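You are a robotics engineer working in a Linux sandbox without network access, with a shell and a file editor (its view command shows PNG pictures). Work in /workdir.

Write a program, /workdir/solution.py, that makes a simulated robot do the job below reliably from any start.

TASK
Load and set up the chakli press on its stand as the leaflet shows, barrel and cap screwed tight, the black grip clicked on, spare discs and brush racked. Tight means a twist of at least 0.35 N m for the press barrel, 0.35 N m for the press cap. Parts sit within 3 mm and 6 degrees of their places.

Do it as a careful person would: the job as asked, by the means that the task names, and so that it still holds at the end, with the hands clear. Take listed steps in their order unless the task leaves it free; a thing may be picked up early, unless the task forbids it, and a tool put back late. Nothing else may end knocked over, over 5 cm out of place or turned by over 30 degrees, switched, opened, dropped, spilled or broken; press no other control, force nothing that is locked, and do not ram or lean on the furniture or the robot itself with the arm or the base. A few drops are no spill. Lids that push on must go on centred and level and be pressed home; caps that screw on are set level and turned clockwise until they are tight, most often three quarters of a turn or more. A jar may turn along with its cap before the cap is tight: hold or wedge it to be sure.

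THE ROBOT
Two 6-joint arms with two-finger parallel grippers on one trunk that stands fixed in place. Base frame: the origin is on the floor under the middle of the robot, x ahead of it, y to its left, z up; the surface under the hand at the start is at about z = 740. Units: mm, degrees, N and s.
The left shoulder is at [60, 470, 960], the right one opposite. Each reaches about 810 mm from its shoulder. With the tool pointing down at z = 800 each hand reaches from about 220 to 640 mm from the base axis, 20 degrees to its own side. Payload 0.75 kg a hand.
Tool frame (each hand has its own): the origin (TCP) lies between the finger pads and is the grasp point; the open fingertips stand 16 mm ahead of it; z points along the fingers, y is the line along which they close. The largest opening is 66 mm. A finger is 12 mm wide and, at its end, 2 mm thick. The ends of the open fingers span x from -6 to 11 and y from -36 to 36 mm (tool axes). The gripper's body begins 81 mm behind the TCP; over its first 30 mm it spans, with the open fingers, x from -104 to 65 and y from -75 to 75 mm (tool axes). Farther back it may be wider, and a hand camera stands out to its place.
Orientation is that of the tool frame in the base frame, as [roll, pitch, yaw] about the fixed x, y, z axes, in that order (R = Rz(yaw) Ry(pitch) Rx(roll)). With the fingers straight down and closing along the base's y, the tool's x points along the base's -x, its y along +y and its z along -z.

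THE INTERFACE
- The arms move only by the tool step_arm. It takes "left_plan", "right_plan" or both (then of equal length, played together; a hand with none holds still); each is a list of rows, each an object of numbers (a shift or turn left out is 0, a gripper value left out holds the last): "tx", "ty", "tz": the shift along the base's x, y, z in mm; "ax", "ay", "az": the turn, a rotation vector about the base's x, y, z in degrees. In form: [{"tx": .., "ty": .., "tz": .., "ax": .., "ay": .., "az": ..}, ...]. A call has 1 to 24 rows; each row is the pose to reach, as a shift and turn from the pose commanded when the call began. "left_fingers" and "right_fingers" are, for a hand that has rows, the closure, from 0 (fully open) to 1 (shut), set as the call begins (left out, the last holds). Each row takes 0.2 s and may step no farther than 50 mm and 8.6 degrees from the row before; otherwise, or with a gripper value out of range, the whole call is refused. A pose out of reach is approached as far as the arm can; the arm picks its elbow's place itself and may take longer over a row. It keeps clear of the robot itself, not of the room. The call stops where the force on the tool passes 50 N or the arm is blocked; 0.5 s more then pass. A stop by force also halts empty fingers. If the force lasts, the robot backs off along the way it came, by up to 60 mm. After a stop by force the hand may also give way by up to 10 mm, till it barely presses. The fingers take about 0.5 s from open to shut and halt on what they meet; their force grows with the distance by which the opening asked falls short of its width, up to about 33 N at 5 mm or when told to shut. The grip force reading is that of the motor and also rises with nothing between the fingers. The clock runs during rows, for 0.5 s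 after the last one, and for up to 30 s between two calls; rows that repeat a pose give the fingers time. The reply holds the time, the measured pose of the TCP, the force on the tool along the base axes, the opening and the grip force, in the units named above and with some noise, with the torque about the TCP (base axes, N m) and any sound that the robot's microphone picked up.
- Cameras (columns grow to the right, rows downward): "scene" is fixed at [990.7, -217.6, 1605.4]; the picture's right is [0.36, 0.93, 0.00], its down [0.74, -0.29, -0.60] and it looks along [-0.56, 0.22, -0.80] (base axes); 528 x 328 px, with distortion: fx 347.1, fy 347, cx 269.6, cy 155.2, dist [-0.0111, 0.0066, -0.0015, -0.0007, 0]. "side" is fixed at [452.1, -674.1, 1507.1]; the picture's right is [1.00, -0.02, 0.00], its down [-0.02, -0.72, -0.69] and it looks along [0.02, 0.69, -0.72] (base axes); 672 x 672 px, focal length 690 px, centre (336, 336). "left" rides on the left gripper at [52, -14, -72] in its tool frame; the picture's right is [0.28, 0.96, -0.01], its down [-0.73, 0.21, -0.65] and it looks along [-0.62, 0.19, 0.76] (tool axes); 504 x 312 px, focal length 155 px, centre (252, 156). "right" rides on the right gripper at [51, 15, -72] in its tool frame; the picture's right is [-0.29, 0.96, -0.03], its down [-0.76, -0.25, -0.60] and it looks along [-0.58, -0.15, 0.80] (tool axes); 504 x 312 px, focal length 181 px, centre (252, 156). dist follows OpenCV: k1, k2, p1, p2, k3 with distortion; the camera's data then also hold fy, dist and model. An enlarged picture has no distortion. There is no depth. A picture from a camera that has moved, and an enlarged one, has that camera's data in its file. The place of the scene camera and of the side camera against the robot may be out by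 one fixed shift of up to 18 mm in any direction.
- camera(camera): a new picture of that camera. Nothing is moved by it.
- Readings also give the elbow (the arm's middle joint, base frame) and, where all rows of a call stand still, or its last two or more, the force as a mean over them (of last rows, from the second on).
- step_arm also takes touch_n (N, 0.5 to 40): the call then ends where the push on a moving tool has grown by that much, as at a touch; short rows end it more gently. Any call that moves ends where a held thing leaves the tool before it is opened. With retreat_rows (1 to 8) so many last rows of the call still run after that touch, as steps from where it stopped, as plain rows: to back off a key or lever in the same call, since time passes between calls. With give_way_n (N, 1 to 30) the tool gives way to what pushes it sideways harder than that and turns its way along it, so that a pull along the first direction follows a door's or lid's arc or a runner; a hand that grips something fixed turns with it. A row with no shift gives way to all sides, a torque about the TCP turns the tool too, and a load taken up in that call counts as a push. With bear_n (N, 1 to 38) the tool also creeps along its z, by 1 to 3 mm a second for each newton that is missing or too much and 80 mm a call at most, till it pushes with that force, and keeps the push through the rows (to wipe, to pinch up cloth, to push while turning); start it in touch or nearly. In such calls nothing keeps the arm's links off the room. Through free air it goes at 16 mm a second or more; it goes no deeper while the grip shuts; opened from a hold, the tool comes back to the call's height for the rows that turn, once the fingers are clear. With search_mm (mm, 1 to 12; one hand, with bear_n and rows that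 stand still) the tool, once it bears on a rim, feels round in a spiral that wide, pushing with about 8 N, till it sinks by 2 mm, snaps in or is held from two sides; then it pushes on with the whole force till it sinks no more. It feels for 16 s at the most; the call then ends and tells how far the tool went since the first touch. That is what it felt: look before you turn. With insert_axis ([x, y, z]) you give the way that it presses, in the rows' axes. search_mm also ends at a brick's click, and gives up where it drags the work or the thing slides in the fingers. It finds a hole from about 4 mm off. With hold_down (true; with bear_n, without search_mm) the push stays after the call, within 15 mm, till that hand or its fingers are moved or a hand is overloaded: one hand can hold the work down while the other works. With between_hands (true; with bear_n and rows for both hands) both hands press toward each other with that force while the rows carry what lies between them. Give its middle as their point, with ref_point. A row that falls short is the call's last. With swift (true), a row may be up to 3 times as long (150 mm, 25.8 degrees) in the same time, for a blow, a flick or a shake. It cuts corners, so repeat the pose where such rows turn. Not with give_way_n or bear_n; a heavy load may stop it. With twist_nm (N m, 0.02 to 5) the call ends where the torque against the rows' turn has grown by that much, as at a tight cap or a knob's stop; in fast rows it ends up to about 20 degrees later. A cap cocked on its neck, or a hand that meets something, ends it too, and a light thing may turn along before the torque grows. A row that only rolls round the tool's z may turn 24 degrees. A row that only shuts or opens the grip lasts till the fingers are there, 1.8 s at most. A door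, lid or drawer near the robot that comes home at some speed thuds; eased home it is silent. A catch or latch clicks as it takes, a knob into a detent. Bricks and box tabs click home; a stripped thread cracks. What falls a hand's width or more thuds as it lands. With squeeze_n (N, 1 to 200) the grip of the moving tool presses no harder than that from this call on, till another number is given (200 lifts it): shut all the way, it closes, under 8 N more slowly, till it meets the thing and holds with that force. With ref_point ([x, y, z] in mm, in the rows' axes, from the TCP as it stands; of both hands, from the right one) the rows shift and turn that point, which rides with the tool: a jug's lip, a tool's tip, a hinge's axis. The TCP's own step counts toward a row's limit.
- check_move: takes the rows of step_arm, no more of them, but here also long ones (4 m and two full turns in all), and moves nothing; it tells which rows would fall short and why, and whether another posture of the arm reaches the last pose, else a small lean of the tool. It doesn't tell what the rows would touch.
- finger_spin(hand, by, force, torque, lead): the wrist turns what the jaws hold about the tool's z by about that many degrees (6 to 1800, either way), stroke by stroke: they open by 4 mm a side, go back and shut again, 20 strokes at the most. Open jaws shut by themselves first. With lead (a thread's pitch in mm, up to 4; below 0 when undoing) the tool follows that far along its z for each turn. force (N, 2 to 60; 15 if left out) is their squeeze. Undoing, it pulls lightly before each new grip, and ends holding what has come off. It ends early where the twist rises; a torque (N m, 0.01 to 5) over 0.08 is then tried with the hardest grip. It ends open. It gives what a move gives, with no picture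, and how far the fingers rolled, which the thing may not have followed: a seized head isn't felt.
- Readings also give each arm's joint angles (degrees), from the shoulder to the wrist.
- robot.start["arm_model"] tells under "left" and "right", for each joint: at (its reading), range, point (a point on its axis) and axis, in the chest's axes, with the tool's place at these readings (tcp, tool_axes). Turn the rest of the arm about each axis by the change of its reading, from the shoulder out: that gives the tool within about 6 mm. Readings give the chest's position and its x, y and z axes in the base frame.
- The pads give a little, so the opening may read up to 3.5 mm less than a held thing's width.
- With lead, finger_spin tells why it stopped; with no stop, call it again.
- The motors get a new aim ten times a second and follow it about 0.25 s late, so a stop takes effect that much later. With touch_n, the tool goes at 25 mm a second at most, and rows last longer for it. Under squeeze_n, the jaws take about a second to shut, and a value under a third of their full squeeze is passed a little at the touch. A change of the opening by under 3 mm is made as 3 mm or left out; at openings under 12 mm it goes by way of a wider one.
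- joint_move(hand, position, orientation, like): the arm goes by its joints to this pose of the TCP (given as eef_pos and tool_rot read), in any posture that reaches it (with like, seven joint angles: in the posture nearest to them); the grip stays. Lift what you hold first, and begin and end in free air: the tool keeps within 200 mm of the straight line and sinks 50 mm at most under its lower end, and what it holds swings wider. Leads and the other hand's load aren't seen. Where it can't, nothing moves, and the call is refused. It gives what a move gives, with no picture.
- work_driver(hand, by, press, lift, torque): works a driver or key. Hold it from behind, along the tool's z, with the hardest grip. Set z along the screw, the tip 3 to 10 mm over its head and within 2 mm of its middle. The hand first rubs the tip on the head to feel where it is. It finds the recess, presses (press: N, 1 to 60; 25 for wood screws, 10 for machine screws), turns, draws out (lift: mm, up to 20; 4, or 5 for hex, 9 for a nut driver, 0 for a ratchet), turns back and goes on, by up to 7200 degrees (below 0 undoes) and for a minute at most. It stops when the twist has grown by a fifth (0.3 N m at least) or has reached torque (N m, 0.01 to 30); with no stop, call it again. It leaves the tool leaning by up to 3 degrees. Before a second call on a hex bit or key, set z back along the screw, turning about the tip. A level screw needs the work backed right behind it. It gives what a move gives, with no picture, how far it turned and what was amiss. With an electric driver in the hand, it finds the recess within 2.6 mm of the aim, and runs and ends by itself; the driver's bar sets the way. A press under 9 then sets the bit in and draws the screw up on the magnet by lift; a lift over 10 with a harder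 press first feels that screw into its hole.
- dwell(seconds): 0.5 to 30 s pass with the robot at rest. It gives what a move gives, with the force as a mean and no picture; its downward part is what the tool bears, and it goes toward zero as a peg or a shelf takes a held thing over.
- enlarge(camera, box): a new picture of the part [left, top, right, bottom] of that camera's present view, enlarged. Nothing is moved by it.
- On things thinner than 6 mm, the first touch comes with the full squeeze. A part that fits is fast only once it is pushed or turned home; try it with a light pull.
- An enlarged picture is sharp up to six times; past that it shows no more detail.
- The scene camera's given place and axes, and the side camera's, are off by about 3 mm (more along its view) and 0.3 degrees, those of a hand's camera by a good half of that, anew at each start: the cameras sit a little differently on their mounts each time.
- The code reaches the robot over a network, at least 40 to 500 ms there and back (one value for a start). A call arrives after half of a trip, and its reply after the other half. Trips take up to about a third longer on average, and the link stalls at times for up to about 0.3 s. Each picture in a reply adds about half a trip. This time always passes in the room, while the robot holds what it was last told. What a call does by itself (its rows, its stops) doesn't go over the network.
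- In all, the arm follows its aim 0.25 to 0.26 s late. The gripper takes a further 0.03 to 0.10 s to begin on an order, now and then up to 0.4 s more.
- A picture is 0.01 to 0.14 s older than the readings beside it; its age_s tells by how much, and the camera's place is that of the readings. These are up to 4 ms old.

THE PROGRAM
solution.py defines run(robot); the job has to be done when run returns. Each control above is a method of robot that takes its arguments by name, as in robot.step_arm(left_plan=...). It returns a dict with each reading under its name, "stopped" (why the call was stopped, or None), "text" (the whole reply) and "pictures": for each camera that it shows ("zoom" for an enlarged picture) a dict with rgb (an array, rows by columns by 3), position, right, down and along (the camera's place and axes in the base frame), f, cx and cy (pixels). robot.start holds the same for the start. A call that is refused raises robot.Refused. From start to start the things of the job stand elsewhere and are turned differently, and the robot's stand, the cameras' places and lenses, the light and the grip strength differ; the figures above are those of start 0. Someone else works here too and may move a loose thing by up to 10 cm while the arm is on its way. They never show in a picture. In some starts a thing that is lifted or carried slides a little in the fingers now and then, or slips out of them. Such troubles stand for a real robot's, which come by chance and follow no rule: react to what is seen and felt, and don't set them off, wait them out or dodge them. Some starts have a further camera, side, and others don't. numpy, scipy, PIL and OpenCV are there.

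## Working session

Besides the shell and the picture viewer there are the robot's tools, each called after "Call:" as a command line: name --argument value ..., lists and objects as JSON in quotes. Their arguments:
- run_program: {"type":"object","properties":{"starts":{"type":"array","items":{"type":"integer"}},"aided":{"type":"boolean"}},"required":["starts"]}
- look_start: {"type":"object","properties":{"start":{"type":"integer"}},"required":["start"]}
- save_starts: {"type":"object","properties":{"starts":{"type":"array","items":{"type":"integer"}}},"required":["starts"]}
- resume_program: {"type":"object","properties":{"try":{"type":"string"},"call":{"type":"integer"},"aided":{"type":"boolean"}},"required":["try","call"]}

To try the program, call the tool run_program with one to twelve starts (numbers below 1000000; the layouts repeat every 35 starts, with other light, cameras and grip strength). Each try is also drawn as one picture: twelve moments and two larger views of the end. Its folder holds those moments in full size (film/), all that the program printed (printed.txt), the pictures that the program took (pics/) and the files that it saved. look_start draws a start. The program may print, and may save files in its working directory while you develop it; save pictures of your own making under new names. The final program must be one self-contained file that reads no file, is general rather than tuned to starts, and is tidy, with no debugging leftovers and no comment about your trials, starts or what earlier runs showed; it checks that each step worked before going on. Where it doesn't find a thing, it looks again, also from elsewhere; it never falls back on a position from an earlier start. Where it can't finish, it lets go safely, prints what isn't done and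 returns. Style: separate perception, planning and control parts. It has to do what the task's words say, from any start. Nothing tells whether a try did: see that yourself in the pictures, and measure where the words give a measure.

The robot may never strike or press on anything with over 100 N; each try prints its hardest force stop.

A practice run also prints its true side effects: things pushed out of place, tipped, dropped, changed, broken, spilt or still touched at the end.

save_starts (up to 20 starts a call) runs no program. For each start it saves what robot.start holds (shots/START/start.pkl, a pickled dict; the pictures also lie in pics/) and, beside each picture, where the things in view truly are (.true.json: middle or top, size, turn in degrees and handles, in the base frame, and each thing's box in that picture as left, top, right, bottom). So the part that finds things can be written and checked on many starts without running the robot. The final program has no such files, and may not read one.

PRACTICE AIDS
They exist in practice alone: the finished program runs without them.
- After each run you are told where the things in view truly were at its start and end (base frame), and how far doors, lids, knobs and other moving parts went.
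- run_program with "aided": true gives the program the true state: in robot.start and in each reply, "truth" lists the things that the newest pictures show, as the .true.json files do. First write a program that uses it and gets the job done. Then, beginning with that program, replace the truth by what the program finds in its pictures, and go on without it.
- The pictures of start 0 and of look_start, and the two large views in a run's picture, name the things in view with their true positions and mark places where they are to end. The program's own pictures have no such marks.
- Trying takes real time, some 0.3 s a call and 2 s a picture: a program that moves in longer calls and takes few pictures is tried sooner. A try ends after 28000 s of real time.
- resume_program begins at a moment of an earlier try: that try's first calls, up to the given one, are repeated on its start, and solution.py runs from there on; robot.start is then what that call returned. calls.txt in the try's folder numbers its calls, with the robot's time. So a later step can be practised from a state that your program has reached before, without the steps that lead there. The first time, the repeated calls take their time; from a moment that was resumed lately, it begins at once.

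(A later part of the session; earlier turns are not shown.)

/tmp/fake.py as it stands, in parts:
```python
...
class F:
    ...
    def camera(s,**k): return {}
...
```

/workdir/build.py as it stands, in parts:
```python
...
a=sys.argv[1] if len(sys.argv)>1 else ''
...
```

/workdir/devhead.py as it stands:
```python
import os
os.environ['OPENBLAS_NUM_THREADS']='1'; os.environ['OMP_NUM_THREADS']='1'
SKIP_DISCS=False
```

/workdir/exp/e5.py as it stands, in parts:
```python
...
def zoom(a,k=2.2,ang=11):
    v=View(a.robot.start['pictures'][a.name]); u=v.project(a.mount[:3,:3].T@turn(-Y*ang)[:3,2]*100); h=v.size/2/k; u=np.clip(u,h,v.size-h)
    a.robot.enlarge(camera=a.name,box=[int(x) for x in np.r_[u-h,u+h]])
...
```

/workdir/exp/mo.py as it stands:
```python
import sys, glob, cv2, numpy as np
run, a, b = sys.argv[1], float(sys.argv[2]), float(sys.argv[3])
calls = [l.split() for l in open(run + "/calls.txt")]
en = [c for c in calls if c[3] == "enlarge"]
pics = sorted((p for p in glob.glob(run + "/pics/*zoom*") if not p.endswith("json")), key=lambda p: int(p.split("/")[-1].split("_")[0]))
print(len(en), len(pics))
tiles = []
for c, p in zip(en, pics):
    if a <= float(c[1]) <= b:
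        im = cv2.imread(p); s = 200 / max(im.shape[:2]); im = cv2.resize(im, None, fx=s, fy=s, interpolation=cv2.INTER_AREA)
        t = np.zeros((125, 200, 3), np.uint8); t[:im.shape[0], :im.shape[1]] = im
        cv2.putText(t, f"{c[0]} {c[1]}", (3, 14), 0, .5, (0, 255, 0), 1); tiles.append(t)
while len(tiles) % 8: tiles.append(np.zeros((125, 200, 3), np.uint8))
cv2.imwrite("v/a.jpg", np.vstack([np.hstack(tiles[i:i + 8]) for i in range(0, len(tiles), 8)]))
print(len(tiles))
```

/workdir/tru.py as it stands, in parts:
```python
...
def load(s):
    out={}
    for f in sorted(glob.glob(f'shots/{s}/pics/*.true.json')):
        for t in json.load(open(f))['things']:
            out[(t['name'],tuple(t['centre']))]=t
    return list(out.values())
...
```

Call:
run_program --starts '[280,289,292,293,294,295,297,298,299,300,301,302]'

```text
start 280: the program ran to its end; ended at 1716 s after 880 calls; force stops 0; side effects: none; picture: runs/064_start280/film.png
truly, at the start (base frame, mm): press stand middle [443.0, -49.0, 763.0], turned 11.0 degrees; steel press disc middle [485.0, -364.0, 775.0], turned 92.0 degrees; steel press disc middle [515.0, -362.0, 775.0], turned 92.0 degrees; steel press disc middle [545.0, -361.0, 775.0], turned 92.0 degrees; steel press disc middle [576.0, -360.0, 775.0], turned 92.0 degrees; steel press disc middle [606.0, -359.0, 775.0], turned 92.0 degrees; steel press disc middle [636.0, -357.0, 775.0], turned 92.0 degrees; six sided press ring middle [536.0, 157.0, 760.0], turned 96.0 degrees; brass star disc middle [442.0, -271.0, 762.0], turned 55.0 degrees; dough roll middle [409.0, 297.0, 781.0], turned 97.0 degrees; press plunger middle [484.0, 222.0, 796.0], turned 31.0 degrees; steel wing grip middle [357.0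, 193.0, 762.0], turned -91.0 degrees; blue disc brush middle [615.0, -284.0, 795.0], turned 88.0 degrees; press barrel middle [621.0, 381.0, 767.0], turned 28.0 degrees; press cap middle [480.0, 110.0, 765.0], turned 47.0 degrees; black palm grip middle [547.0, -250.0, 766.0], turned 60.0 degrees
truly, at the end (base frame, mm): press stand middle [411.0, -44.0, 763.0], turned 9.0 degrees; steel press disc middle [334.0, -10.0, 775.0], turned 98.0 degrees; steel press disc middle [362.0, -6.0, 775.0], turned 99.0 degrees; steel press disc middle [390.0, -1.0, 775.0], turned 98.0 degrees; steel press disc middle [418.0, 5.0, 775.0], turned 99.0 degrees; steel press disc middle [446.0, 8.0, 775.0], turned 99.0 degrees; steel press disc middle [474.0, 13.0, 775.0], turned 98.0 degrees; six sided press ring middle [415.0, -74.0, 768.0], turned 127.0 degrees; brass star disc middle [415.0, -73.0, 766.0], turned 83.0 degrees; dough roll middle [416.0, -75.0, 797.0], turned -136.0 degrees; press plunger middle [416.0, -75.0, 870.0], turned 57.0 degrees; steel wing grip middle [415.0, -75.0, 841.0], turned -170.0 degrees; blue disc brush middle [499.0, -84.0, 809.0], turned 134.0 degrees; press barrel middle [415.0, -74.0, 812.0], turned 93.0 degrees; press cap middle [415.0, -74.0, 858.0], turned 137.0 degrees; black palm grip middle [416.0, -75.0, 914.0], turned 98.0 degrees

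start 289: the program ran to its end; ended at 1468 s after 862 calls; force stops 0; side effects: none; picture: runs/064_start289/film.png
truly, at the start (base frame, mm): press stand middle [503.0, 5.0, 760.0], turned -88.0 degrees; steel press disc middle [436.0, -322.0, 771.0], turned 83.0 degrees; steel press disc middle [492.0, -323.0, 771.0], turned 102.0 degrees; steel press disc middle [522.0, -316.0, 771.0], turned 102.0 degrees; steel press disc middle [552.0, -310.0, 771.0], turned 102.0 degrees; steel press disc middle [582.0, -303.0, 771.0], turned 102.0 degrees; steel press disc middle [612.0, -297.0, 771.0], turned 102.0 degrees; six sided press ring middle [544.0, 168.0, 757.0], turned 167.0 degrees; brass star disc middle [403.0, -248.0, 759.0], turned -74.0 degrees; dough roll middle [433.0, 315.0, 777.0], turned -120.0 degrees; press plunger middle [599.0, 276.0, 793.0], turned 39.0 degrees; steel wing grip middle [339.0, 230.0, 758.0], turned -102.0 degrees; blue disc brush middle [584.0, -225.0, 792.0], turned -136.0 degrees; press barrel middle [588.0, 362.0, 770.0], turned -24.0 degrees; press cap middle [471.0, 178.0, 762.0], turned 63.0 degrees; black palm grip middle [487.0, -214.0, 762.0], turned -66.0 degrees
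truly, at the end (base frame, mm): press stand middle [379.0, -40.0, 760.0], turned -93.0 degrees; steel press disc middle [429.0, 28.0, 772.0], turned 177.0 degrees; steel press disc middle [429.0, 0.0, 771.0], turned 177.0 degrees; steel press disc middle [425.0, -28.0, 771.0], turned 177.0 degrees; steel press disc middle [423.0, -57.0, 771.0], turned 177.0 degrees; steel press disc middle [423.0, -85.0, 772.0], turned 177.0 degrees; steel press disc middle [420.0, -114.0, 771.0], turned 177.0 degrees; six sided press ring middle [348.0, -39.0, 765.0], turned -155.0 degrees; brass star disc middle [348.0, -39.0, 763.0], turned -18.0 degrees; dough roll middle [349.0, -38.0, 794.0], turned 146.0 degrees; press plunger middle [348.0, -39.0, 868.0], turned -7.0 degrees; steel wing grip middle [348.0, -38.0, 838.0], turned 86.0 degrees; blue disc brush middle [322.0, -119.0, 806.0], turned -109.0 degrees; press barrel middle [348.0, -39.0, 809.0], turned 120.0 degrees; press cap middle [348.0, -39.0, 856.0], turned 99.0 degrees; black palm grip middle [348.0, -39.0, 912.0], turned -44.0 degrees

start 292: the program ran to its end; ended at 1429 s after 816 calls; force stops 0; side effects: none; picture: runs/064_start292/film.png
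truly, at the start (base frame, mm): press stand middle [391.0, -2.0, 764.0], turned -15.0 degrees; steel press disc middle [375.0, -305.0, 775.0], turned 98.0 degrees; steel press disc middle [404.0, -301.0, 775.0], turned 98.0 degrees; steel press disc middle [432.0, -298.0, 775.0], turned 98.0 degrees; steel press disc middle [461.0, -294.0, 775.0], turned 98.0 degrees; steel press disc middle [490.0, -290.0, 775.0], turned 98.0 degrees; steel press disc middle [518.0, -286.0, 775.0], turned 98.0 degrees; six sided press ring middle [515.0, 289.0, 763.0], turned -69.0 degrees; brass star disc middle [331.0, -221.0, 764.0], turned -70.0 degrees; dough roll middle [576.0, 410.0, 770.0], turned -17.0 degrees; press plunger middle [393.0, 421.0, 797.0], turned 74.0 degrees; steel wing grip middle [327.0, 306.0, 765.0], turned 85.0 degrees; blue disc brush middle [473.0, -211.0, 795.0], turned 55.0 degrees; press barrel middle [486.0, 385.0, 780.0], turned -115.0 degrees; press cap middle [454.0, 230.0, 768.0], turned -150.0 degrees; black palm grip middle [408.0, -184.0, 767.0], turned 133.0 degrees
truly, at the end (base frame, mm): press stand middle [339.0, -8.0, 764.0], turned -18.0 degrees; steel press disc middle [288.0, 54.0, 775.0], turned 72.0 degrees; steel press disc middle [314.0, 46.0, 776.0], turned 72.0 degrees; steel press disc middle [340.0, 38.0, 776.0], turned 72.0 degrees; steel press disc middle [365.0, 30.0, 776.0], turned 72.0 degrees; steel press disc middle [390.0, 21.0, 776.0], turned 72.0 degrees; steel press disc middle [416.0, 14.0, 775.0], turned 72.0 degrees; six sided press ring middle [330.0, -36.0, 769.0], turned -139.0 degrees; brass star disc middle [330.0, -34.0, 767.0], turned -60.0 degrees; dough roll middle [329.0, -36.0, 797.0],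 turned -75.0 degrees; press plunger middle [330.0, -36.0, 867.0], turned -44.0 degrees; steel wing grip middle [330.0, -36.0, 839.0], turned 163.0 degrees; blue disc brush middle [397.0, -79.0, 808.0], turned 159.0 degrees; press barrel middle [330.0, -36.0, 811.0], turned -38.0 degrees; press cap middle [330.0, -36.0, 855.0], turned 140.0 degrees; black palm grip middle [330.0, -36.0, 909.0], turned 174.0 degrees

start 293: the program ran to its end; ended at 1506 s after 854 calls; force stops 0; side effects: none; picture: runs/064_start293/film.png
truly, at the start (base frame, mm): press stand middle [421.0, -86.0, 755.0], turned -7.0 degrees; steel press disc middle [320.0, -444.0, 766.0], turned 86.0 degrees; steel press disc middle [368.0, -440.0, 766.0], turned 92.0 degrees; steel press disc middle [397.0, -439.0, 766.0], turned 92.0 degrees; steel press disc middle [426.0, -438.0, 766.0], turned 92.0 degrees; steel press disc middle [455.0, -438.0, 766.0], turned 92.0 degrees; steel press disc middle [484.0, -437.0, 766.0], turned 92.0 degrees; six sided press ring middle [516.0, 109.0, 754.0], turned -130.0 degrees; brass star disc middle [297.0, -347.0, 754.0], turned 119.0 degrees; dough roll middle [326.0, 71.0, 773.0], turned -159.0 degrees; press plunger middle [349.0, 310.0, 788.0], turned -141.0 degrees; steel wing grip middle [317.0, 200.0, 756.0], turned 92.0 degrees; blue disc brush middle [446.0, -344.0, 785.0], turned -29.0 degrees; press barrel middle [512.0, 190.0, 771.0], turned -26.0 degrees; press cap middle [418.0, 112.0, 759.0], turned 21.0 degrees; black palm grip middle [374.0, -340.0, 757.0], turned -88.0 degrees
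truly, at the end (base frame, mm): press stand middle [372.0, -48.0, 755.0], turned -11.0 degrees; steel press disc middle [315.0, 9.0, 766.0], turned 80.0 degrees; steel press disc middle [341.0, 4.0, 766.0], turned 80.0 degrees; steel press disc middle [367.0, -3.0, 766.0], turned 79.0 degrees; steel press disc middle [394.0, -7.0, 766.0], turned 79.0 degrees; steel press disc middle [421.0, -10.0, 766.0], turned 78.0 degrees; steel press disc middle [448.0, -15.0, 766.0], turned 79.0 degrees; six sided press ring middle [367.0, -76.0, 760.0], turned 108.0 degrees; brass star disc middle [367.0, -77.0, 758.0], turned -172.0 degrees; dough roll middle [365.0, -76.0, 787.0], turned 161.0 degrees; press plunger middle [367.0, -76.0, 858.0], turned 113.0 degrees; steel wing grip middle [367.0, -77.0, 830.0], turned -11.0 degrees; blue disc brush middle [439.0, -111.0, 799.0], turned -111.0 degrees; press barrel middle [367.0, -76.0, 802.0], turned 128.0 degrees; press cap middle [367.0, -76.0, 846.0], turned 94.0 degrees; black palm grip middle [367.0, -76.0, 900.0], turned -104.0 degrees

start 294: the program ran to its end; ended at 1059 s after 576 calls; force stops 0; side effects: none; picture: runs/064_start294/film.png
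truly, at the start (base frame, mm): press stand middle [510.0, 1.0, 771.0], turned -84.0 degrees; steel press disc middle [374.0, -279.0, 782.0], turned 90.0 degrees; steel press disc middle [403.0, -279.0, 782.0], turned 90.0 degrees; steel press disc middle [432.0, -279.0, 782.0], turned 90.0 degrees; steel press disc middle [462.0, -279.0, 782.0], turned 90.0 degrees; steel press disc middle [491.0, -279.0, 782.0], turned 90.0 degrees; steel press disc middle [521.0, -279.0, 782.0], turned 90.0 degrees; six sided press ring middle [575.0, 250.0, 770.0], turned -23.0 degrees; brass star disc middle [332.0, -185.0, 770.0], turned 91.0 degrees; dough roll middle [506.0, 411.0, 790.0], turned -59.0 degrees; press plunger middle [496.0, 319.0, 804.0], turned -118.0 degrees; steel wing grip middle [379.0, 315.0, 772.0], turned 106.0 degrees; blue disc brush middle [493.0, -200.0, 802.0], turned -6.0 degrees; press barrel middle [617.0, 336.0, 787.0], turned -68.0 degrees; press cap middle [482.0, 231.0, 775.0], turned 129.0 degrees; black palm grip middle [377.0, 16.0, 762.0], turned 67.0 degrees
truly, at the end (base frame, mm): press stand middle [362.0, 4.0, 771.0], turned -71.0 degrees; steel press disc middle [382.0, 84.0, 782.0], turned 19.0 degrees; steel press disc middle [392.0, 58.0, 782.0], turned -161.0 degrees; steel press disc middle [402.0, 33.0, 782.0], turned -161.0 degrees; steel press disc middle [410.0, 7.0, 782.0], turned -161.0 degrees; steel press disc middle [419.0, -20.0, 782.0], turned 19.0 degrees; steel press disc middle [427.0, -46.0, 782.0], turned 19.0 degrees; six sided press ring middle [335.0, -5.0, 776.0], turned -71.0 degrees; brass star disc middle [335.0, -5.0, 774.0], turned 99.0 degrees; dough roll middle [506.0, 411.0, 790.0], turned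 -59.0 degrees; press plunger middle [496.0, 319.0, 804.0], turned -118.0 degrees; steel wing grip middle [379.0, 315.0, 772.0], turned 106.0 degrees; blue disc brush middle [492.0, -200.0, 802.0], turned -6.0 degrees; press barrel middle [1071.0, 251.0, 775.0], turned -62.0 degrees; press cap middle [482.0, 231.0, 775.0], turned 129.0 degrees; black palm grip middle [430.0, 139.0, 762.0], turned 72.0 degrees
Stopped, because not found: barrel. Not done: barrel, dough, plunger, wing grip, cap, black grip, brush.

start 295: the program ran to its end; ended at 1631 s after 925 calls; force stops 0; side effects: none; picture: runs/064_start295/film.png
truly, at the start (base frame, mm): press stand middle [555.0, -114.0, 756.0], turned -1.0 degrees; steel press disc middle [427.0, -414.0, 767.0], turned 97.0 degrees; steel press disc middle [476.0, -394.0, 768.0], turned 98.0 degrees; steel press disc middle [507.0, -390.0, 768.0], turned 98.0 degrees; steel press disc middle [537.0, -386.0, 768.0], turned 98.0 degrees; steel press disc middle [568.0, -381.0, 768.0], turned 98.0 degrees; steel press disc middle [618.0, -360.0, 767.0], turned 103.0 degrees; six sided press ring middle [583.0, 154.0, 754.0], turned -3.0 degrees; brass star disc middle [394.0, -310.0, 755.0], turned 107.0 degrees; dough roll middle [382.0, 313.0, 774.0], turned 62.0 degrees; press plunger middle [650.0, 292.0, 777.0], turned 4.0 degrees; steel wing grip middle [379.0, 200.0, 756.0], turned 114.0 degrees; blue disc brush middle [570.0, -284.0, 788.0], turned -69.0 degrees; press barrel middle [574.0, 312.0, 772.0], turned 94.0 degrees; press cap middle [568.0, 18.0, 746.0], turned -82.0 degrees; black palm grip middle [472.0, -303.0, 758.0], turned 108.0 degrees
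truly, at the end (base frame, mm): press stand middle [415.0, -61.0, 756.0], turned -7.0 degrees; steel press disc middle [350.0, -4.0, 768.0], turned 83.0 degrees; steel press disc middle [378.0, -9.0, 767.0], turned 83.0 degrees; steel press disc middle [407.0, -13.0, 767.0], turned 82.0 degrees; steel press disc middle [437.0, -14.0, 768.0], turned 83.0 degrees; steel press disc middle [465.0, -18.0, 768.0], turned 83.0 degrees; steel press disc middle [493.0, -24.0, 768.0], turned 82.0 degrees; six sided press ring middle [411.0, -92.0, 761.0], turned -69.0 degrees; brass star disc middle [412.0, -91.0, 759.0], turned 117.0 degrees; dough roll middle [411.0, -92.0, 790.0], turned -167.0 degrees; press plunger middle [412.0, -92.0, 866.0], turned -74.0 degrees; steel wing grip middle [411.0, -91.0, 836.0], turned -4.0 degrees; blue disc brush middle [491.0, -125.0, 803.0], turned 34.0 degrees; press barrel middle [411.0, -92.0, 806.0], turned 106.0 degrees; press cap middle [411.0, -92.0, 854.0], turned -136.0 degrees; black palm grip middle [412.0, -92.0, 911.0], turned 135.0 degrees

start 297: the program ran to its end; ended at 1639 s after 865 calls; force stops 0; side effects: none; picture: runs/064_start297/film.png
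truly, at the start (base frame, mm): press stand middle [448.0, -31.0, 766.0], turned 104.0 degrees; steel press disc middle [412.0, -315.0, 778.0], turned 87.0 degrees; steel press disc middle [442.0, -317.0, 778.0], turned 87.0 degrees; steel press disc middle [472.0, -318.0, 778.0], turned 87.0 degrees; steel press disc middle [502.0, -320.0, 778.0], turned 87.0 degrees; steel press disc middle [531.0, -321.0, 778.0], turned 87.0 degrees; steel press disc middle [561.0, -322.0, 778.0], turned 87.0 degrees; six sided press ring middle [534.0, 193.0, 765.0], turned 89.0 degrees; brass star disc middle [381.0, -225.0, 766.0], turned 116.0 degrees; dough roll middle [628.0, 345.0, 761.0], turned 93.0 degrees; press plunger middle [436.0, 320.0, 800.0], turned 110.0 degrees; steel wing grip middle [334.0, 224.0, 768.0], turned 85.0 degrees; blue disc brush middle [541.0, -243.0, 798.0], turned -96.0 degrees; press barrel middle [500.0, 332.0, 781.0], turned 166.0 degrees; press cap middle [450.0, 151.0, 770.0], turned 45.0 degrees; black palm grip middle [453.0, -210.0, 769.0], turned 25.0 degrees
truly, at the end (base frame, mm): press stand middle [358.0, -29.0, 766.0], turned 109.0 degrees; steel press disc middle [336.0, -109.0, 778.0], turned 19.0 degrees; steel press disc middle [328.0, -83.0, 778.0], turned 19.0 degrees; steel press disc middle [318.0, -57.0, 778.0], turned 19.0 degrees; steel press disc middle [309.0, -31.0, 778.0], turned 19.0 degrees; steel press disc middle [300.0, -4.0, 778.0], turned 19.0 degrees; steel press disc middle [291.0, 21.0, 778.0], turned 19.0 degrees; six sided press ring middle [386.0, -19.0, 771.0], turned 107.0 degrees; brass star disc middle [386.0, -20.0, 770.0], turned 76.0 degrees; dough roll middle [386.0, -20.0, 799.0],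 turned -123.0 degrees; press plunger middle [386.0, -20.0, 872.0], turned 39.0 degrees; steel wing grip middle [386.0, -19.0, 843.0], turned 110.0 degrees; blue disc brush middle [381.0, 63.0, 812.0], turned -95.0 degrees; press barrel middle [386.0, -19.0, 814.0], turned -8.0 degrees; press cap middle [386.0, -19.0, 860.0], turned 59.0 degrees; black palm grip middle [386.0, -20.0, 915.0], turned 23.0 degrees

start 298: the program ran to its end; ended at 1629 s after 866 calls; force stops 0; side effects: none; picture: runs/064_start298/film.png
truly, at the start (base frame, mm): press stand middle [479.0, 46.0, 771.0], turned 160.0 degrees; steel press disc middle [455.0, -244.0, 782.0], turned 90.0 degrees; steel press disc middle [486.0, -244.0, 782.0], turned 90.0 degrees; steel press disc middle [517.0, -245.0, 782.0], turned 90.0 degrees; steel press disc middle [548.0, -245.0, 782.0], turned 90.0 degrees; steel press disc middle [579.0, -245.0, 782.0], turned 90.0 degrees; steel press disc middle [610.0, -245.0, 782.0], turned 90.0 degrees; six sided press ring middle [582.0, 254.0, 768.0], turned -97.0 degrees; brass star disc middle [411.0, -152.0, 770.0], turned 123.0 degrees; dough roll middle [470.0, 299.0, 788.0], turned -138.0 degrees; press plunger middle [365.0, 411.0, 804.0], turned 107.0 degrees; steel wing grip middle [376.0, 308.0, 769.0], turned 109.0 degrees; blue disc brush middle [588.0, -175.0, 803.0], turned -15.0 degrees; press barrel middle [579.0, 421.0, 786.0], turned 176.0 degrees; press cap middle [479.0, 206.0, 773.0], turned -130.0 degrees; black palm grip middle [514.0, -144.0, 773.0], turned 108.0 degrees
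truly, at the end (base frame, mm): press stand middle [426.0, 50.0, 771.0], turned 162.0 degrees; steel press disc middle [480.0, -17.0, 783.0], turned 72.0 degrees; steel press disc middle [453.0, -8.0, 783.0], turned 72.0 degrees; steel press disc middle [424.0, -1.0, 783.0], turned 72.0 degrees; steel press disc middle [396.0, 8.0, 782.0], turned 72.0 degrees; steel press disc middle [369.0, 17.0, 783.0], turned 72.0 degrees; steel press disc middle [342.0, 27.0, 783.0], turned -108.0 degrees; six sided press ring middle [435.0, 80.0, 776.0], turned 160.0 degrees; brass star disc middle [435.0, 81.0, 774.0], turned -132.0 degrees; dough roll middle [435.0, 80.0, 805.0], turned -174.0 degrees; press plunger middle [435.0, 80.0, 881.0], turned 116.0 degrees; steel wing grip middle [436.0, 79.0, 851.0], turned 162.0 degrees; blue disc brush middle [364.0, 127.0, 818.0], turned 38.0 degrees; press barrel middle [435.0, 80.0, 821.0], turned -66.0 degrees; press cap middle [435.0, 80.0, 869.0], turned 91.0 degrees; black palm grip middle [435.0, 81.0, 926.0], turned 158.0 degrees

start 299: the program ran to its end; ended at 1792 s after 890 calls; force stops 0; side effects: none; picture: runs/064_start299/film.png
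truly, at the start (base frame, mm): press stand middle [455.0, -23.0, 770.0], turned 4.0 degrees; steel press disc middle [400.0, -317.0, 782.0], turned 98.0 degrees; steel press disc middle [431.0, -313.0, 782.0], turned 98.0 degrees; steel press disc middle [462.0, -309.0, 782.0], turned 98.0 degrees; steel press disc middle [493.0, -304.0, 782.0], turned 98.0 degrees; steel press disc middle [524.0, -300.0, 782.0], turned 98.0 degrees; steel press disc middle [555.0, -296.0, 782.0], turned 98.0 degrees; six sided press ring middle [490.0, 113.0, 756.0], turned 175.0 degrees; brass star disc middle [345.0, -231.0, 770.0], turned -100.0 degrees; dough roll middle [370.0, 396.0, 788.0], turned 147.0 degrees; press plunger middle [402.0, 318.0, 804.0], turned -28.0 degrees; steel wing grip middle [329.0, 280.0, 769.0], turned -101.0 degrees; blue disc brush middle [526.0, -202.0, 803.0], turned -155.0 degrees; press barrel middle [511.0, 308.0, 786.0], turned 18.0 degrees; press cap middle [443.0, 194.0, 773.0], turned 47.0 degrees; black palm grip middle [423.0, -228.0, 773.0], turned 33.0 degrees
truly, at the end (base frame, mm): press stand middle [382.0, -15.0, 770.0], turned 0.0 degrees; steel press disc middle [309.0, 32.0, 782.0], turned 90.0 degrees; steel press disc middle [338.0, 34.0, 782.0], turned 91.0 degrees; steel press disc middle [368.0, 32.0, 782.0], turned 90.0 degrees; steel press disc middle [397.0, 34.0, 782.0], turned 90.0 degrees; steel press disc middle [425.0, 32.0, 782.0], turned 90.0 degrees; steel press disc middle [454.0, 33.0, 782.0], turned 90.0 degrees; six sided press ring middle [382.0, -46.0, 776.0], turned 179.0 degrees; brass star disc middle [382.0, -46.0, 774.0], turned -95.0 degrees; dough roll middle [382.0, -46.0, 805.0], turned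 159.0 degrees; press plunger middle [382.0, -47.0, 881.0], turned -19.0 degrees; steel wing grip middle [382.0, -47.0, 851.0], turned 1.0 degrees; blue disc brush middle [466.0, -68.0, 818.0], turned 25.0 degrees; press barrel middle [382.0, -46.0, 821.0], turned 36.0 degrees; press cap middle [382.0, -46.0, 868.0], turned 21.0 degrees; black palm grip middle [382.0, -47.0, 926.0], turned 21.0 degrees

start 300: the program ran to its end; ended at 1452 s after 830 calls; force stops 0; side effects: none; picture: runs/064_start300/film.png
truly, at the start (base frame, mm): press stand middle [502.0, -1.0, 762.0], turned -101.0 degrees; steel press disc middle [373.0, -282.0, 773.0], turned 84.0 degrees; steel press disc middle [404.0, -285.0, 773.0], turned 84.0 degrees; steel press disc middle [435.0, -288.0, 773.0], turned 84.0 degrees; steel press disc middle [466.0, -292.0, 773.0], turned 84.0 degrees; steel press disc middle [496.0, -295.0, 773.0], turned 84.0 degrees; steel press disc middle [527.0, -298.0, 773.0], turned 84.0 degrees; six sided press ring middle [548.0, 229.0, 759.0], turned -94.0 degrees; brass star disc middle [342.0, -179.0, 761.0], turned -112.0 degrees; dough roll middle [425.0, 324.0, 780.0], turned 88.0 degrees; press plunger middle [500.0, 282.0, 795.0], turned 3.0 degrees; steel wing grip middle [342.0, 274.0, 761.0], turned 75.0 degrees; blue disc brush middle [504.0, -204.0, 794.0], turned 95.0 degrees; press barrel middle [567.0, 405.0, 772.0], turned 45.0 degrees; press cap middle [467.0, 194.0, 764.0], turned -33.0 degrees; black palm grip middle [434.0, -205.0, 764.0], turned -24.0 degrees
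truly, at the end (base frame, mm): press stand middle [356.0, 4.0, 762.0], turned -104.0 degrees; steel press disc middle [421.0, 63.0, 773.0], turned 166.0 degrees; steel press disc middle [413.0, 34.0, 774.0], turned 166.0 degrees; steel press disc middle [406.0, 7.0, 774.0], turned 166.0 degrees; steel press disc middle [398.0, -21.0, 774.0], turned 166.0 degrees; steel press disc middle [391.0, -49.0, 774.0], turned 166.0 degrees; steel press disc middle [385.0, -77.0, 774.0], turned 166.0 degrees; six sided press ring middle [326.0, 12.0, 767.0], turned -104.0 degrees; brass star disc middle [327.0, 11.0, 765.0], turned -147.0 degrees; dough roll middle [327.0, 12.0, 796.0], turned 42.0 degrees; press plunger middle [327.0, 12.0, 871.0], turned -32.0 degrees; steel wing grip middle [326.0, 13.0, 842.0], turned 80.0 degrees; blue disc brush middle [285.0, -63.0, 809.0], turned 120.0 degrees; press barrel middle [326.0, 12.0, 812.0], turned 74.0 degrees; press cap middle [326.0, 12.0, 859.0], turned -57.0 degrees; black palm grip middle [327.0, 12.0, 916.0], turned 13.0 degrees

start 301: the program ran to its end; ended at 1773 s after 917 calls; force stops 0; side effects: none; picture: runs/064_start301/film.png
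truly, at the start (base frame, mm): press stand middle [498.0, 115.0, 769.0], turned -102.0 degrees; steel press disc middle [398.0, -228.0, 780.0], turned 87.0 degrees; steel press disc middle [455.0, -215.0, 780.0], turned 99.0 degrees; steel press disc middle [484.0, -210.0, 780.0], turned 99.0 degrees; steel press disc middle [512.0, -206.0, 780.0], turned 99.0 degrees; steel press disc middle [541.0, -201.0, 780.0], turned 99.0 degrees; steel press disc middle [589.0, -180.0, 780.0], turned 103.0 degrees; six sided press ring middle [519.0, 302.0, 768.0], turned 57.0 degrees; brass star disc middle [370.0, -139.0, 768.0], turned -100.0 degrees; dough roll middle [415.0, 362.0, 788.0], turned -160.0 degrees; press plunger middle [474.0, 410.0, 802.0], turned -87.0 degrees; steel wing grip middle [320.0, 366.0, 771.0], turned 89.0 degrees; blue disc brush middle [540.0, -91.0, 800.0], turned 133.0 degrees; press barrel middle [560.0, 405.0, 785.0], turned 109.0 degrees; press cap middle [416.0, 297.0, 773.0], turned 159.0 degrees; black palm grip middle [448.0, -135.0, 772.0], turned -59.0 degrees
truly, at the end (base frame, mm): press stand middle [359.0, 53.0, 769.0], turned -117.0 degrees; steel press disc middle [430.0, 93.0, 780.0], turned 152.0 degrees; steel press disc middle [417.0, 69.0, 780.0], turned 153.0 degrees; steel press disc middle [404.0, 45.0, 780.0], turned 153.0 degrees; steel press disc middle [392.0, 22.0, 780.0], turned 153.0 degrees; steel press disc middle [380.0, -2.0, 780.0], turned 153.0 degrees; steel press disc middle [368.0, -27.0, 780.0], turned 153.0 degrees; six sided press ring middle [334.0, 67.0, 774.0], turned 1.0 degrees; brass star disc middle [333.0, 66.0, 772.0], turned -60.0 degrees; dough roll middle [334.0, 67.0, 801.0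], turned 162.0 degrees; press plunger middle [334.0, 67.0, 871.0], turned -136.0 degrees; steel wing grip middle [333.0, 67.0, 844.0], turned 62.0 degrees; blue disc brush middle [279.0, 9.0, 813.0], turned 86.0 degrees; press barrel middle [334.0, 67.0, 816.0], turned -73.0 degrees; press cap middle [334.0, 67.0, 860.0], turned 44.0 degrees; black palm grip middle [334.0, 67.0, 913.0], turned -79.0 degrees

start 302: the program ran to its end; ended at 1492 s after 784 calls; force stops 0; side effects: none; picture: runs/064_start302/film.png
truly, at the start (base frame, mm): press stand middle [412.0, -26.0, 756.0], turned -44.0 degrees; steel press disc middle [417.0, -340.0, 767.0], turned 95.0 degrees; steel press disc middle [465.0, -350.0, 767.0], turned 94.0 degrees; steel press disc middle [493.0, -348.0, 767.0], turned 94.0 degrees; steel press disc middle [522.0, -346.0, 767.0], turned 94.0 degrees; steel press disc middle [550.0, -344.0, 767.0], turned 94.0 degrees; steel press disc middle [597.0, -333.0, 767.0], turned 96.0 degrees; six sided press ring middle [537.0, 141.0, 754.0], turned -149.0 degrees; brass star disc middle [395.0, -265.0, 755.0], turned 118.0 degrees; dough roll middle [478.0, 410.0, 751.0], turned 177.0 degrees; press plunger middle [434.0, 249.0, 787.0], turned -81.0 degrees; steel wing grip middle [355.0, 235.0, 756.0], turned 87.0 degrees; blue disc brush middle [570.0, -243.0, 786.0], turned -149.0 degrees; press barrel middle [585.0, 369.0, 766.0], turned 74.0 degrees; press cap middle [462.0, 171.0, 759.0], turned 76.0 degrees; black palm grip middle [465.0, -271.0, 758.0], turned -55.0 degrees
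truly, at the end (base frame, mm): press stand middle [412.0, -25.0, 756.0], turned -44.0 degrees; steel press disc middle [394.0, 51.0, 767.0], turned 46.0 degrees; steel press disc middle [415.0, 34.0, 767.0], turned 46.0 degrees; steel press disc middle [432.0, 15.0, 767.0], turned 46.0 degrees; steel press disc middle [453.0, -2.0, 767.0], turned 46.0 degrees; steel press disc middle [470.0, -22.0, 767.0], turned 46.0 degrees; steel press disc middle [491.0, -39.0, 767.0], turned 46.0 degrees; six sided press ring middle [393.0, -46.0, 761.0], turned -166.0 degrees; brass star disc middle [392.0, -45.0, 759.0], turned 172.0 degrees; dough roll middle [391.0, -45.0, 788.0], turned 119.0 degrees; press plunger middle [393.0, -45.0, 857.0], turned -167.0 degrees; steel wing grip middle [393.0, -46.0, 829.0], turned 134.0 degrees; blue disc brush middle [433.0, -113.0, 799.0], turned -73.0 degrees; press barrel middle [393.0, -46.0, 802.0], turned 132.0 degrees; press cap middle [393.0, -46.0, 845.0], turned 75.0 degrees; black palm grip middle [393.0, -45.0, 898.0], turned -48.0 degrees
The dough has landed 3.2 mm off the barrel's middle, where the fingers cannot reach it.
```

```bash
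cd /workdir
cat > exp/ck.py <<'E'
import numpy as np, sys
# start: stand x y z yaw | 6 discs x y z | ring star dough plunger wing brush barrel cap grip x y z | wing yaw
for l in open(sys.argv[1]):
    v=np.array(l.split(),float); n=int(v[0]); S=v[1:4]; yaw=v[4]; P=v[5:-1].reshape(-1,3)-S
    N=np.array([[28*(i-2.5),46,11.5] for i in range(6)]+[[0,-30,z] for z in (5,3,34,107,78)]+[[80,-52,46]]+[[0,-30,z] for z in (49,95,151)])
    best=min(((np.linalg.norm(P@np.array([[np.cos(a),-np.sin(a),0],[np.sin(a),np.cos(a),0],[0,0,1]])-s*N,axis=1),s) for a in np.radians(yaw+np.linspace(-.5,.5,5)) for s in np.arange(.92,1.07,.002)),key=lambda t:(t[0]**2).sum())
    print(n,'scale %.2f'%best[1],'discs',best[0][:6].max().round(1),'rest',best[0][6:].round(1),'wing',(v[-1]-yaw+90)%180-90)
E
cat > /tmp/t.txt <<'E'
280 411 -44 763 9 334 -10 775 362 -6 775 390 -1 775 418 5 775 446 8 775 474 13 775 415 -74 768 415 -73 766 416 -75 797 416 -75 870 415 -75 841 499 -84 809 415 -74 812 415 -74 858 416 -75 914 -170
289 379 -40 760 -93 429 28 772 429 0 771 425 -28 771 423 -57 771 423 -85 772 420 -114 771 348 -39 765 348 -39 763 349 -38 794 348 -39 868 348 -38 838 322 -119 806 348 -39 809 348 -39 856 348 -39 912 86
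292 339 -8 764 -18 288 54 775 314 46 776 340 38 776 365 30 776 390 21 776 416 14 775 330 -36 769 330 -34 767 329 -36 797 330 -36 867 330 -36 839 397 -79 808 330 -36 811 330 -36 855 330 -36 909 163
293 372 -48 755 -11 315 9 766 341 4 766 367 -3 766 394 -7 766 421 -10 766 448 -15 766 367 -76 760 367 -77 758 365 -76 787 367 -76 858 367 -77 830 439 -111 799 367 -76 802 367 -76 846 367 -76 900 -11
295 415 -61 756 -7 350 -4 768 378 -9 767 407 -13 767 437 -14 768 465 -18 768 493 -24 768 411 -92 761 412 -91 759 411 -92 790 412 -92 866 411 -91 836 491 -125 803 411 -92 806 411 -92 854 412 -92 911 -4
297 358 -29 766 109 336 -109 778 328 -83 778 318 -57 778 309 -31 778 300 -4 778 291 21 778 386 -19 771 386 -20 770 386 -20 799 386 -20 872 386 -19 843 381 63 812 386 -19 814 386 -19 860 386 -20 915 110
298 426 50 771 162 480 -17 783 453 -8 783 424 -1 783 396 8 782 369 17 783 342 27 783 435 80 776 435 81 774 435 80 805 435 80 881 436 79 851 364 127 818 435 80 821 435 80 869 435 81 926 162
299 382 -15 770 0 309 32 782 338 34 782 368 32 782 397 34 782 425 32 782 454 33 782 382 -46 776 382 -46 774 382 -46 805 382 -47 881 382 -47 851 466 -68 818 382 -46 821 382 -46 868 382 -47 926 1
300 356 4 762 -104 421 63 773 413 34 774 406 7 774 398 -21 774 391 -49 774 385 -77 774 326 12 767 327 11 765 327 12 796 327 12 871 326 13 842 285 -63 809 326 12 812 326 12 859 327 12 916 80
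301 359 53 769 -117 430 93 780 417 69 780 404 45 780 392 22 780 380 -2 780 368 -27 780 334 67 774 333 66 772 334 67 801 334 67 871 333 67 844 279 9 813 334 67 816 334 67 860 334 67 913 62
302 412 -25 756 -44 394 51 767 415 34 767 432 15 767 453 -2 767 470 -22 767 491 -39 767 393 -46 761 392 -45 759 391 -45 788 393 -45 857 393 -46 829 433 -113 799 393 -46 802 393 -46 845 393 -45 898 134
E
python exp/ck.py /tmp/t.txt; python exp/mo.py runs/064_start294 640 900;  awk '$2>700 && $2<860 {printf "%s:%s:%s ", $1,$2,substr($4,1,1)}' runs/064_start294/calls.txt
```

```text
280 scale 1.01 discs 1.4 rest [0.6 1.  1.3 1.4 1.4 0.8 0.7 0.8 1.5] wing 1.0
289 scale 1.01 discs 1.7 rest [1.  1.  0.5 1.  1.1 1.4 1.1 1.  1.2] wing -1.0
292 scale 0.96 discs 1.5 rest [0.6 1.5 1.4 0.7 0.6 0.2 0.6 0.6 0.6] wing 1.0
293 scale 0.96 discs 2.3 rest [0.5 0.6 1.9 0.5 0.7 0.6 0.6 0.8 0.8] wing 0.0
295 scale 1.03 discs 2.5 rest [0.4 1.1 1.1 1.  0.7 1.2 0.6 0.4 1.1] wing 3.0
297 scale 0.99 discs 1.9 rest [0.5 1.2 0.9 0.6 0.6 0.6 0.8 0.5 1. ] wing 1.0
298 scale 1.03 discs 2.2 rest [0.7 1.5 1.3 0.9 1.  0.9 0.9 0.7 1.9] wing 0.0
299 scale 1.04 discs 1.5 rest [0.8 0.9 0.4 0.9 0.9 1.  0.2 0.6 1.1] wing 1.0
300 scale 1.02 discs 2.2 rest [0.5 1.  1.2 1.1 1.5 1.1 0.5 0.6 1.1] wing 4.0
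301 scale 0.96 discs 1.3 rest [0.9 0.6 1.  1.  0.9 1.1 0.9 0.9 1.1] wing -1.0
302 scale 0.94 discs 1.7 rest [0.8 0.6 1.5 0.7 0.9 0.7 0.8 0.9 0.7] wing -2.0
190 190
56
412:700.4:s 413:702.3:s 414:704.3:s 415:706.3:s 416:709.1:s 417:709.1:e 418:709.4:e 419:714.3:s 420:714.4:e 421:719.2:s 422:720.0:j 423:724.0:s 424:724.1:e 425:726.0:s 426:726.1:e 427:728.0:s 428:730.2:s 429:731.8:s 430:733.3:s 431:734.2:s 432:735.2:s 433:736.8:s 434:738.8:s 435:740.2:s 436:742.1:s 437:743.0:j 438:746.2:s 439:746.3:e 440:748.1:s 441:748.2:e 442:749.9:s 443:750.0:e 444:751.8:s 445:751.9:e 446:763.3:s 447:763.4:e 448:765.4:s 449:765.5:e 450:767.3:s 451:767.4:e 452:769.2:s 453:769.4:e 454:772.0:s 455:772.1:e 456:773.9:s 457:774.0:e 458:776.1:s 459:776.1:e 460:778.2:s 461:778.3:e 462:780.7:s 463:781.5:j 464:785.1:s 465:785.2:e 466:787.3:s 467:787.4:e 468:789.2:s 469:789.3:e 470:791.1:s 471:791.2:e 472:793.9:s 473:794.0:e 474:795.8:s 475:795.9:e 476:798.0:s 477:798.0:e 478:800.1:s 479:800.2:e 480:834.2:s 481:834.3:e 482:836.4:s 483:836.5:e 484:838.3:s 485:838.4:e 486:840.2:s 487:840.3:e 488:843.0:s 489:843.1:e 490:844.9:s 491:845.0:e 492:847.0:s 493:847.1:e 494:849.2:s 495:849.2:e 496:851.9:s 497:852.7:j 498:856.3:s 499:856.4:e 500:858.4:s 501:858.5:e 
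```

View /workdir/v/a.jpg

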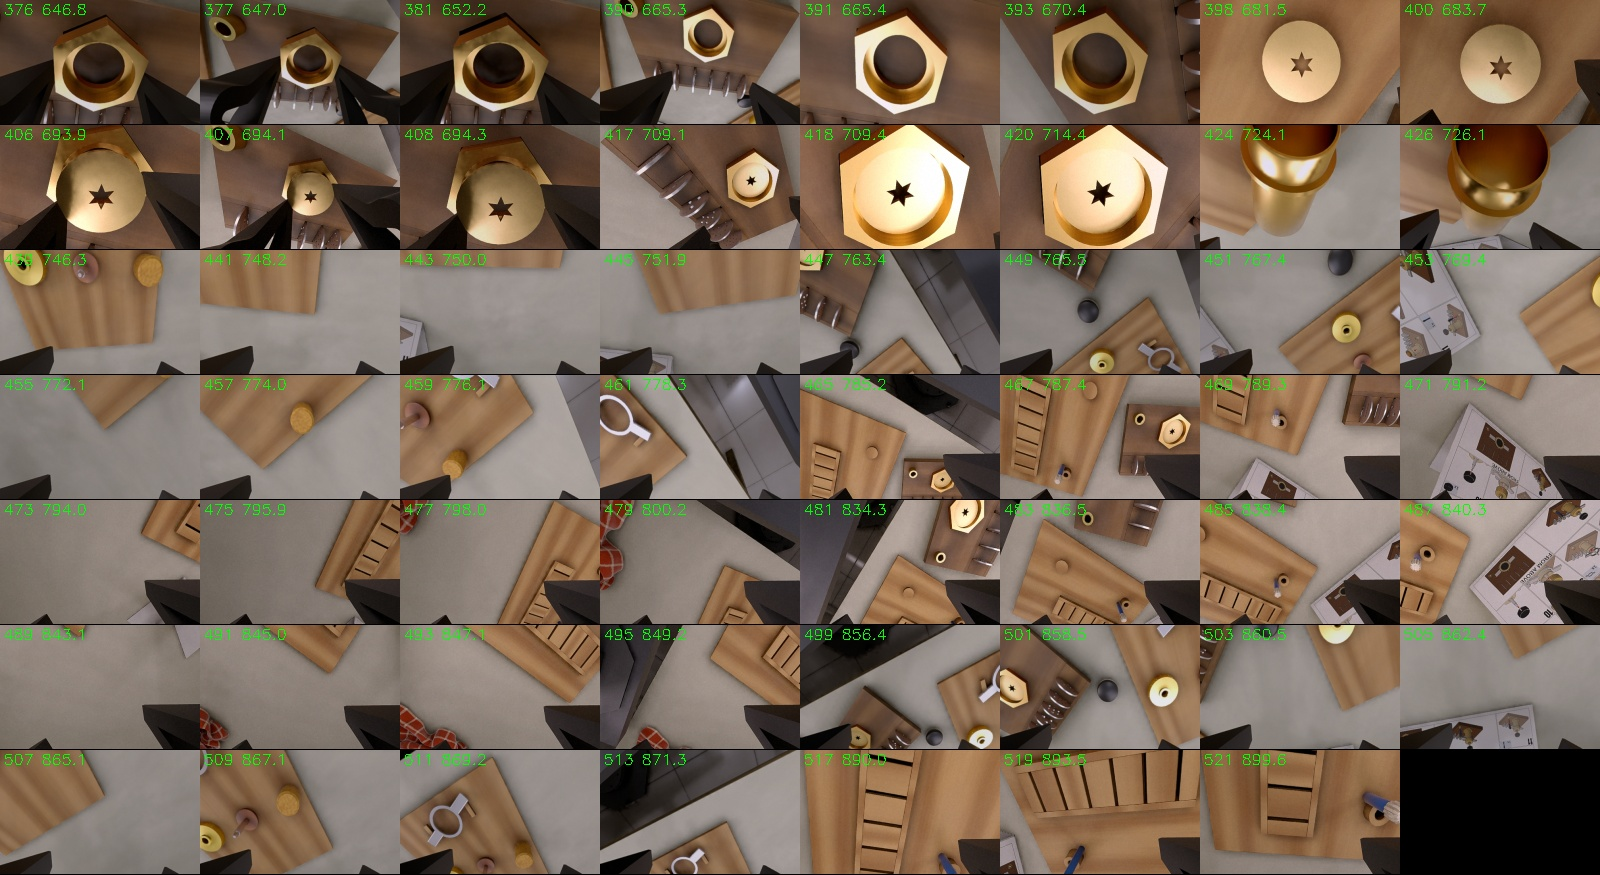

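```bash
cd /workdir; python - <<'E'
import json,glob,numpy as np,cv2
run="runs/064_start294"
calls=[l.split() for l in open(run+"/calls.txt")]
en=[c for c in calls if c[3]=="enlarge"]
js=sorted(glob.glob(run+"/pics/*zoom.json"),key=lambda p:int(p.split("/")[-1].split("_")[0]))
ims=[]
for c,p in zip(en,js):
    if c[0] in("424","426"): print(json.load(open(p))); ims.append(cv2.imread(p[:-4]+"png"))
import os; fs=sorted(os.listdir(run+"/film")); print(fs)
for f in fs[8:10]:
    im=cv2.imread(run+"/film/"+f); ims.append(cv2.resize(im,(504,312)))
cv2.imwrite("v/a.jpg",np.vstack([np.hstack(ims[:2]),np.hstack(ims[2:])]))
E
cat exp/mkres.py; cat build.py; sed -n 1,219p src/h_control.py | grep -n "left the\|stopped" 
```

```text
{'position': [566.0, 434.9, 889.2], 'right': [0.8911, 0.4537, 0.0013], 'down': [0.1309, -0.26, 0.9567], 'along': [0.4345, -0.8524, -0.2911], 'f': 488.5, 'cx': 237.8, 'cy': 402.2, 'age_s': 0.119}
{'position': [568.5, 416.3, 848.8], 'right': [0.888, 0.4597, 0.0079], 'down': [0.1237, -0.2556, 0.9589], 'along': [0.4429, -0.8505, -0.2838], 'f': 367.1, 'cx': 239.4, 'cy': 302.3, 'age_s': 0.095}
['00_0s.png', '01_39s.png', '02_69s.png', '03_114s.png', '04_181s.png', '05_254s.png', '06_314s.png', '07_438s.png', '08_606s.png', '09_834s.png', '10_936s.png', '11_1059s.png']
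"""mkres.py RUN call body.py : build exp/res.py that restores a Job at that call and then runs body(job)"""
import sys,base64,pickle; sys.path.insert(0,'/workdir')
from dev import *
run,call=sys.argv[1],int(sys.argv[2]); i=-1; st={}
for n,k,r in readlog(run,False):
    if n=='note':
        if k in('cal','scene'): st[k]=r
        continue
    i+=1
    if i>call: break
    if i==0: st['start']={**{a:b for a,b in r.items() if a not in('truth','text')},'pictures':{c:{**r['pictures'][c],'rgb':None} for c in('left','right')}}
    if n=='step_arm': st['active']='left' if 'left_plan' in k else 'right'
    for t in r.get('truth') or []:
        if 'stand' in t['name'] and 'centre' in t: st['stand']=t
print(st['stand'],st['active'],st['cal'][0][:3,3],heading(st['cal'][0][:,0]))
open('exp/res.py','w').write(f'''
import base64,pickle
ST=pickle.loads(base64.b64decode({base64.b64encode(pickle.dumps(st))!r}))
def restore(robot,upto=GRIP):
    for p in ST['start']['pictures'].values(): p['rgb']=np.zeros((312,504,3),np.uint8)
    robot.start=ST['start']; now=robot.dwell(seconds=0.5)
    job=Job(robot); stand,scale,cal=ST['cal']
    for a in job.arms:
        a.offsets,a.mount=cal[a.name]; a.read(now); a.forget_command()
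        if a.name==ST['active']: job.active=a
    sc=job.scene=Scene(stand,scale); sc.boards,sc.edge,poses=ST['scene']
    for p,q in zip(sc.parts,poses): p.pose=q
    sc.note_holders(); job.planner=Planner(sc,job.arms)
    job.steps=leaflet_steps(sc)
    for s in job.steps:
        s.part.pose=job.place_of(s,s.seat); s.part.mounted=s.done=True
        if s.part.kind is upto: break
    t=ST['stand']; h=heading(stand[:,0]); h+=(t['yaw']-h+45)%90-45
    sc.move_stand(shift([*t['centre'][:2],stand[2,3]])@turn(Z*h))
    job.active.jump(job.active.q)
    return job
'''+open(sys.argv[3]).read())
"""build.py [exp/eN.py | final]"""
import sys,glob,re
a=sys.argv[1] if len(sys.argv)>1 else ''
src=''.join(open(f).read() for f in sorted(glob.glob('/workdir/src/[a-z]_*.py')))
if a=='final': out=''.join(l for l in src.splitlines(True) if not l.rstrip().endswith('# DEV'))
else: out=open('/workdir/devhead.py').read()+src+('\n'+open(a).read() if a else '')+open('/workdir/devtail.py').read()
compile(out,'solution.py','exec'); open('/workdir/solution.py','w').write(out); print(len(out.splitlines()),'lines')
98:            if reply["stopped"]:
101:                    raise Mishap(f"the {self.name} arm was stopped: {reply['stopped']}")
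143:        self.command, self.command_known = command, not reply["stopped"]
```

View /workdir/v/a.jpg

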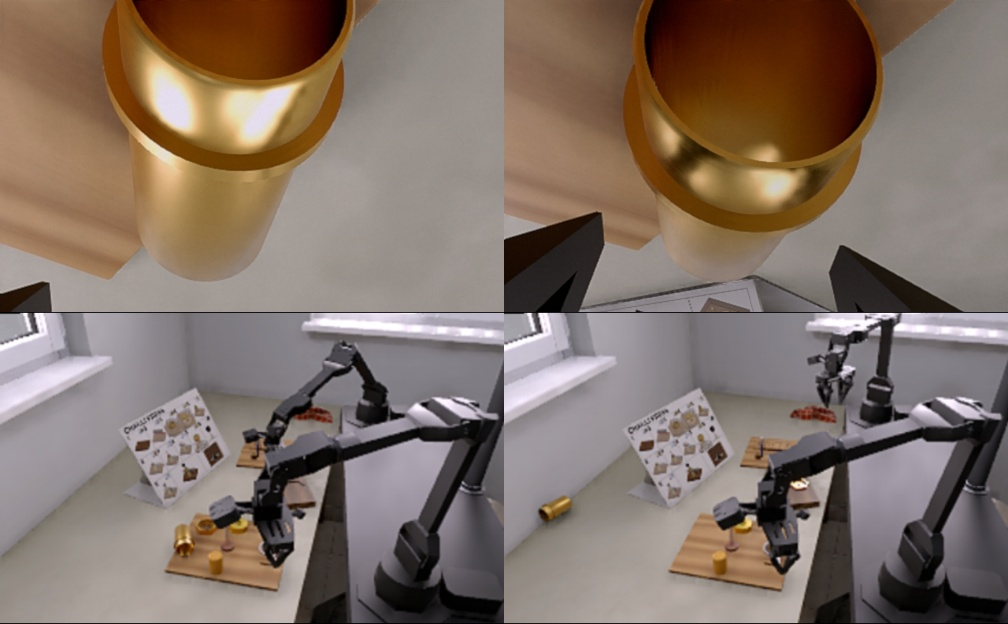

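```bash
cd /workdir; cat > solution.py <<'E'
def run(robot):
    s = robot.start
    print(s.get("stopped"), "|", s["text"][:200].replace("\n", " ; "))
    print({k: s[k] for k in ("left_eef_pos", "left_tool_rot", "left_finger_gap", "left_grasp_force", "left_ft_force")})
    for _ in range(3):
        r = robot.camera(camera="scene")
        print(r.get("clock"), [(t["centre"], t.get("yaw"), t.get("tilt")) for t in r["truth"] if "barrel" in t["name"]])
        print(robot.dwell(seconds=1)["left_finger_gap"])
E
```

```text
(no output)
```

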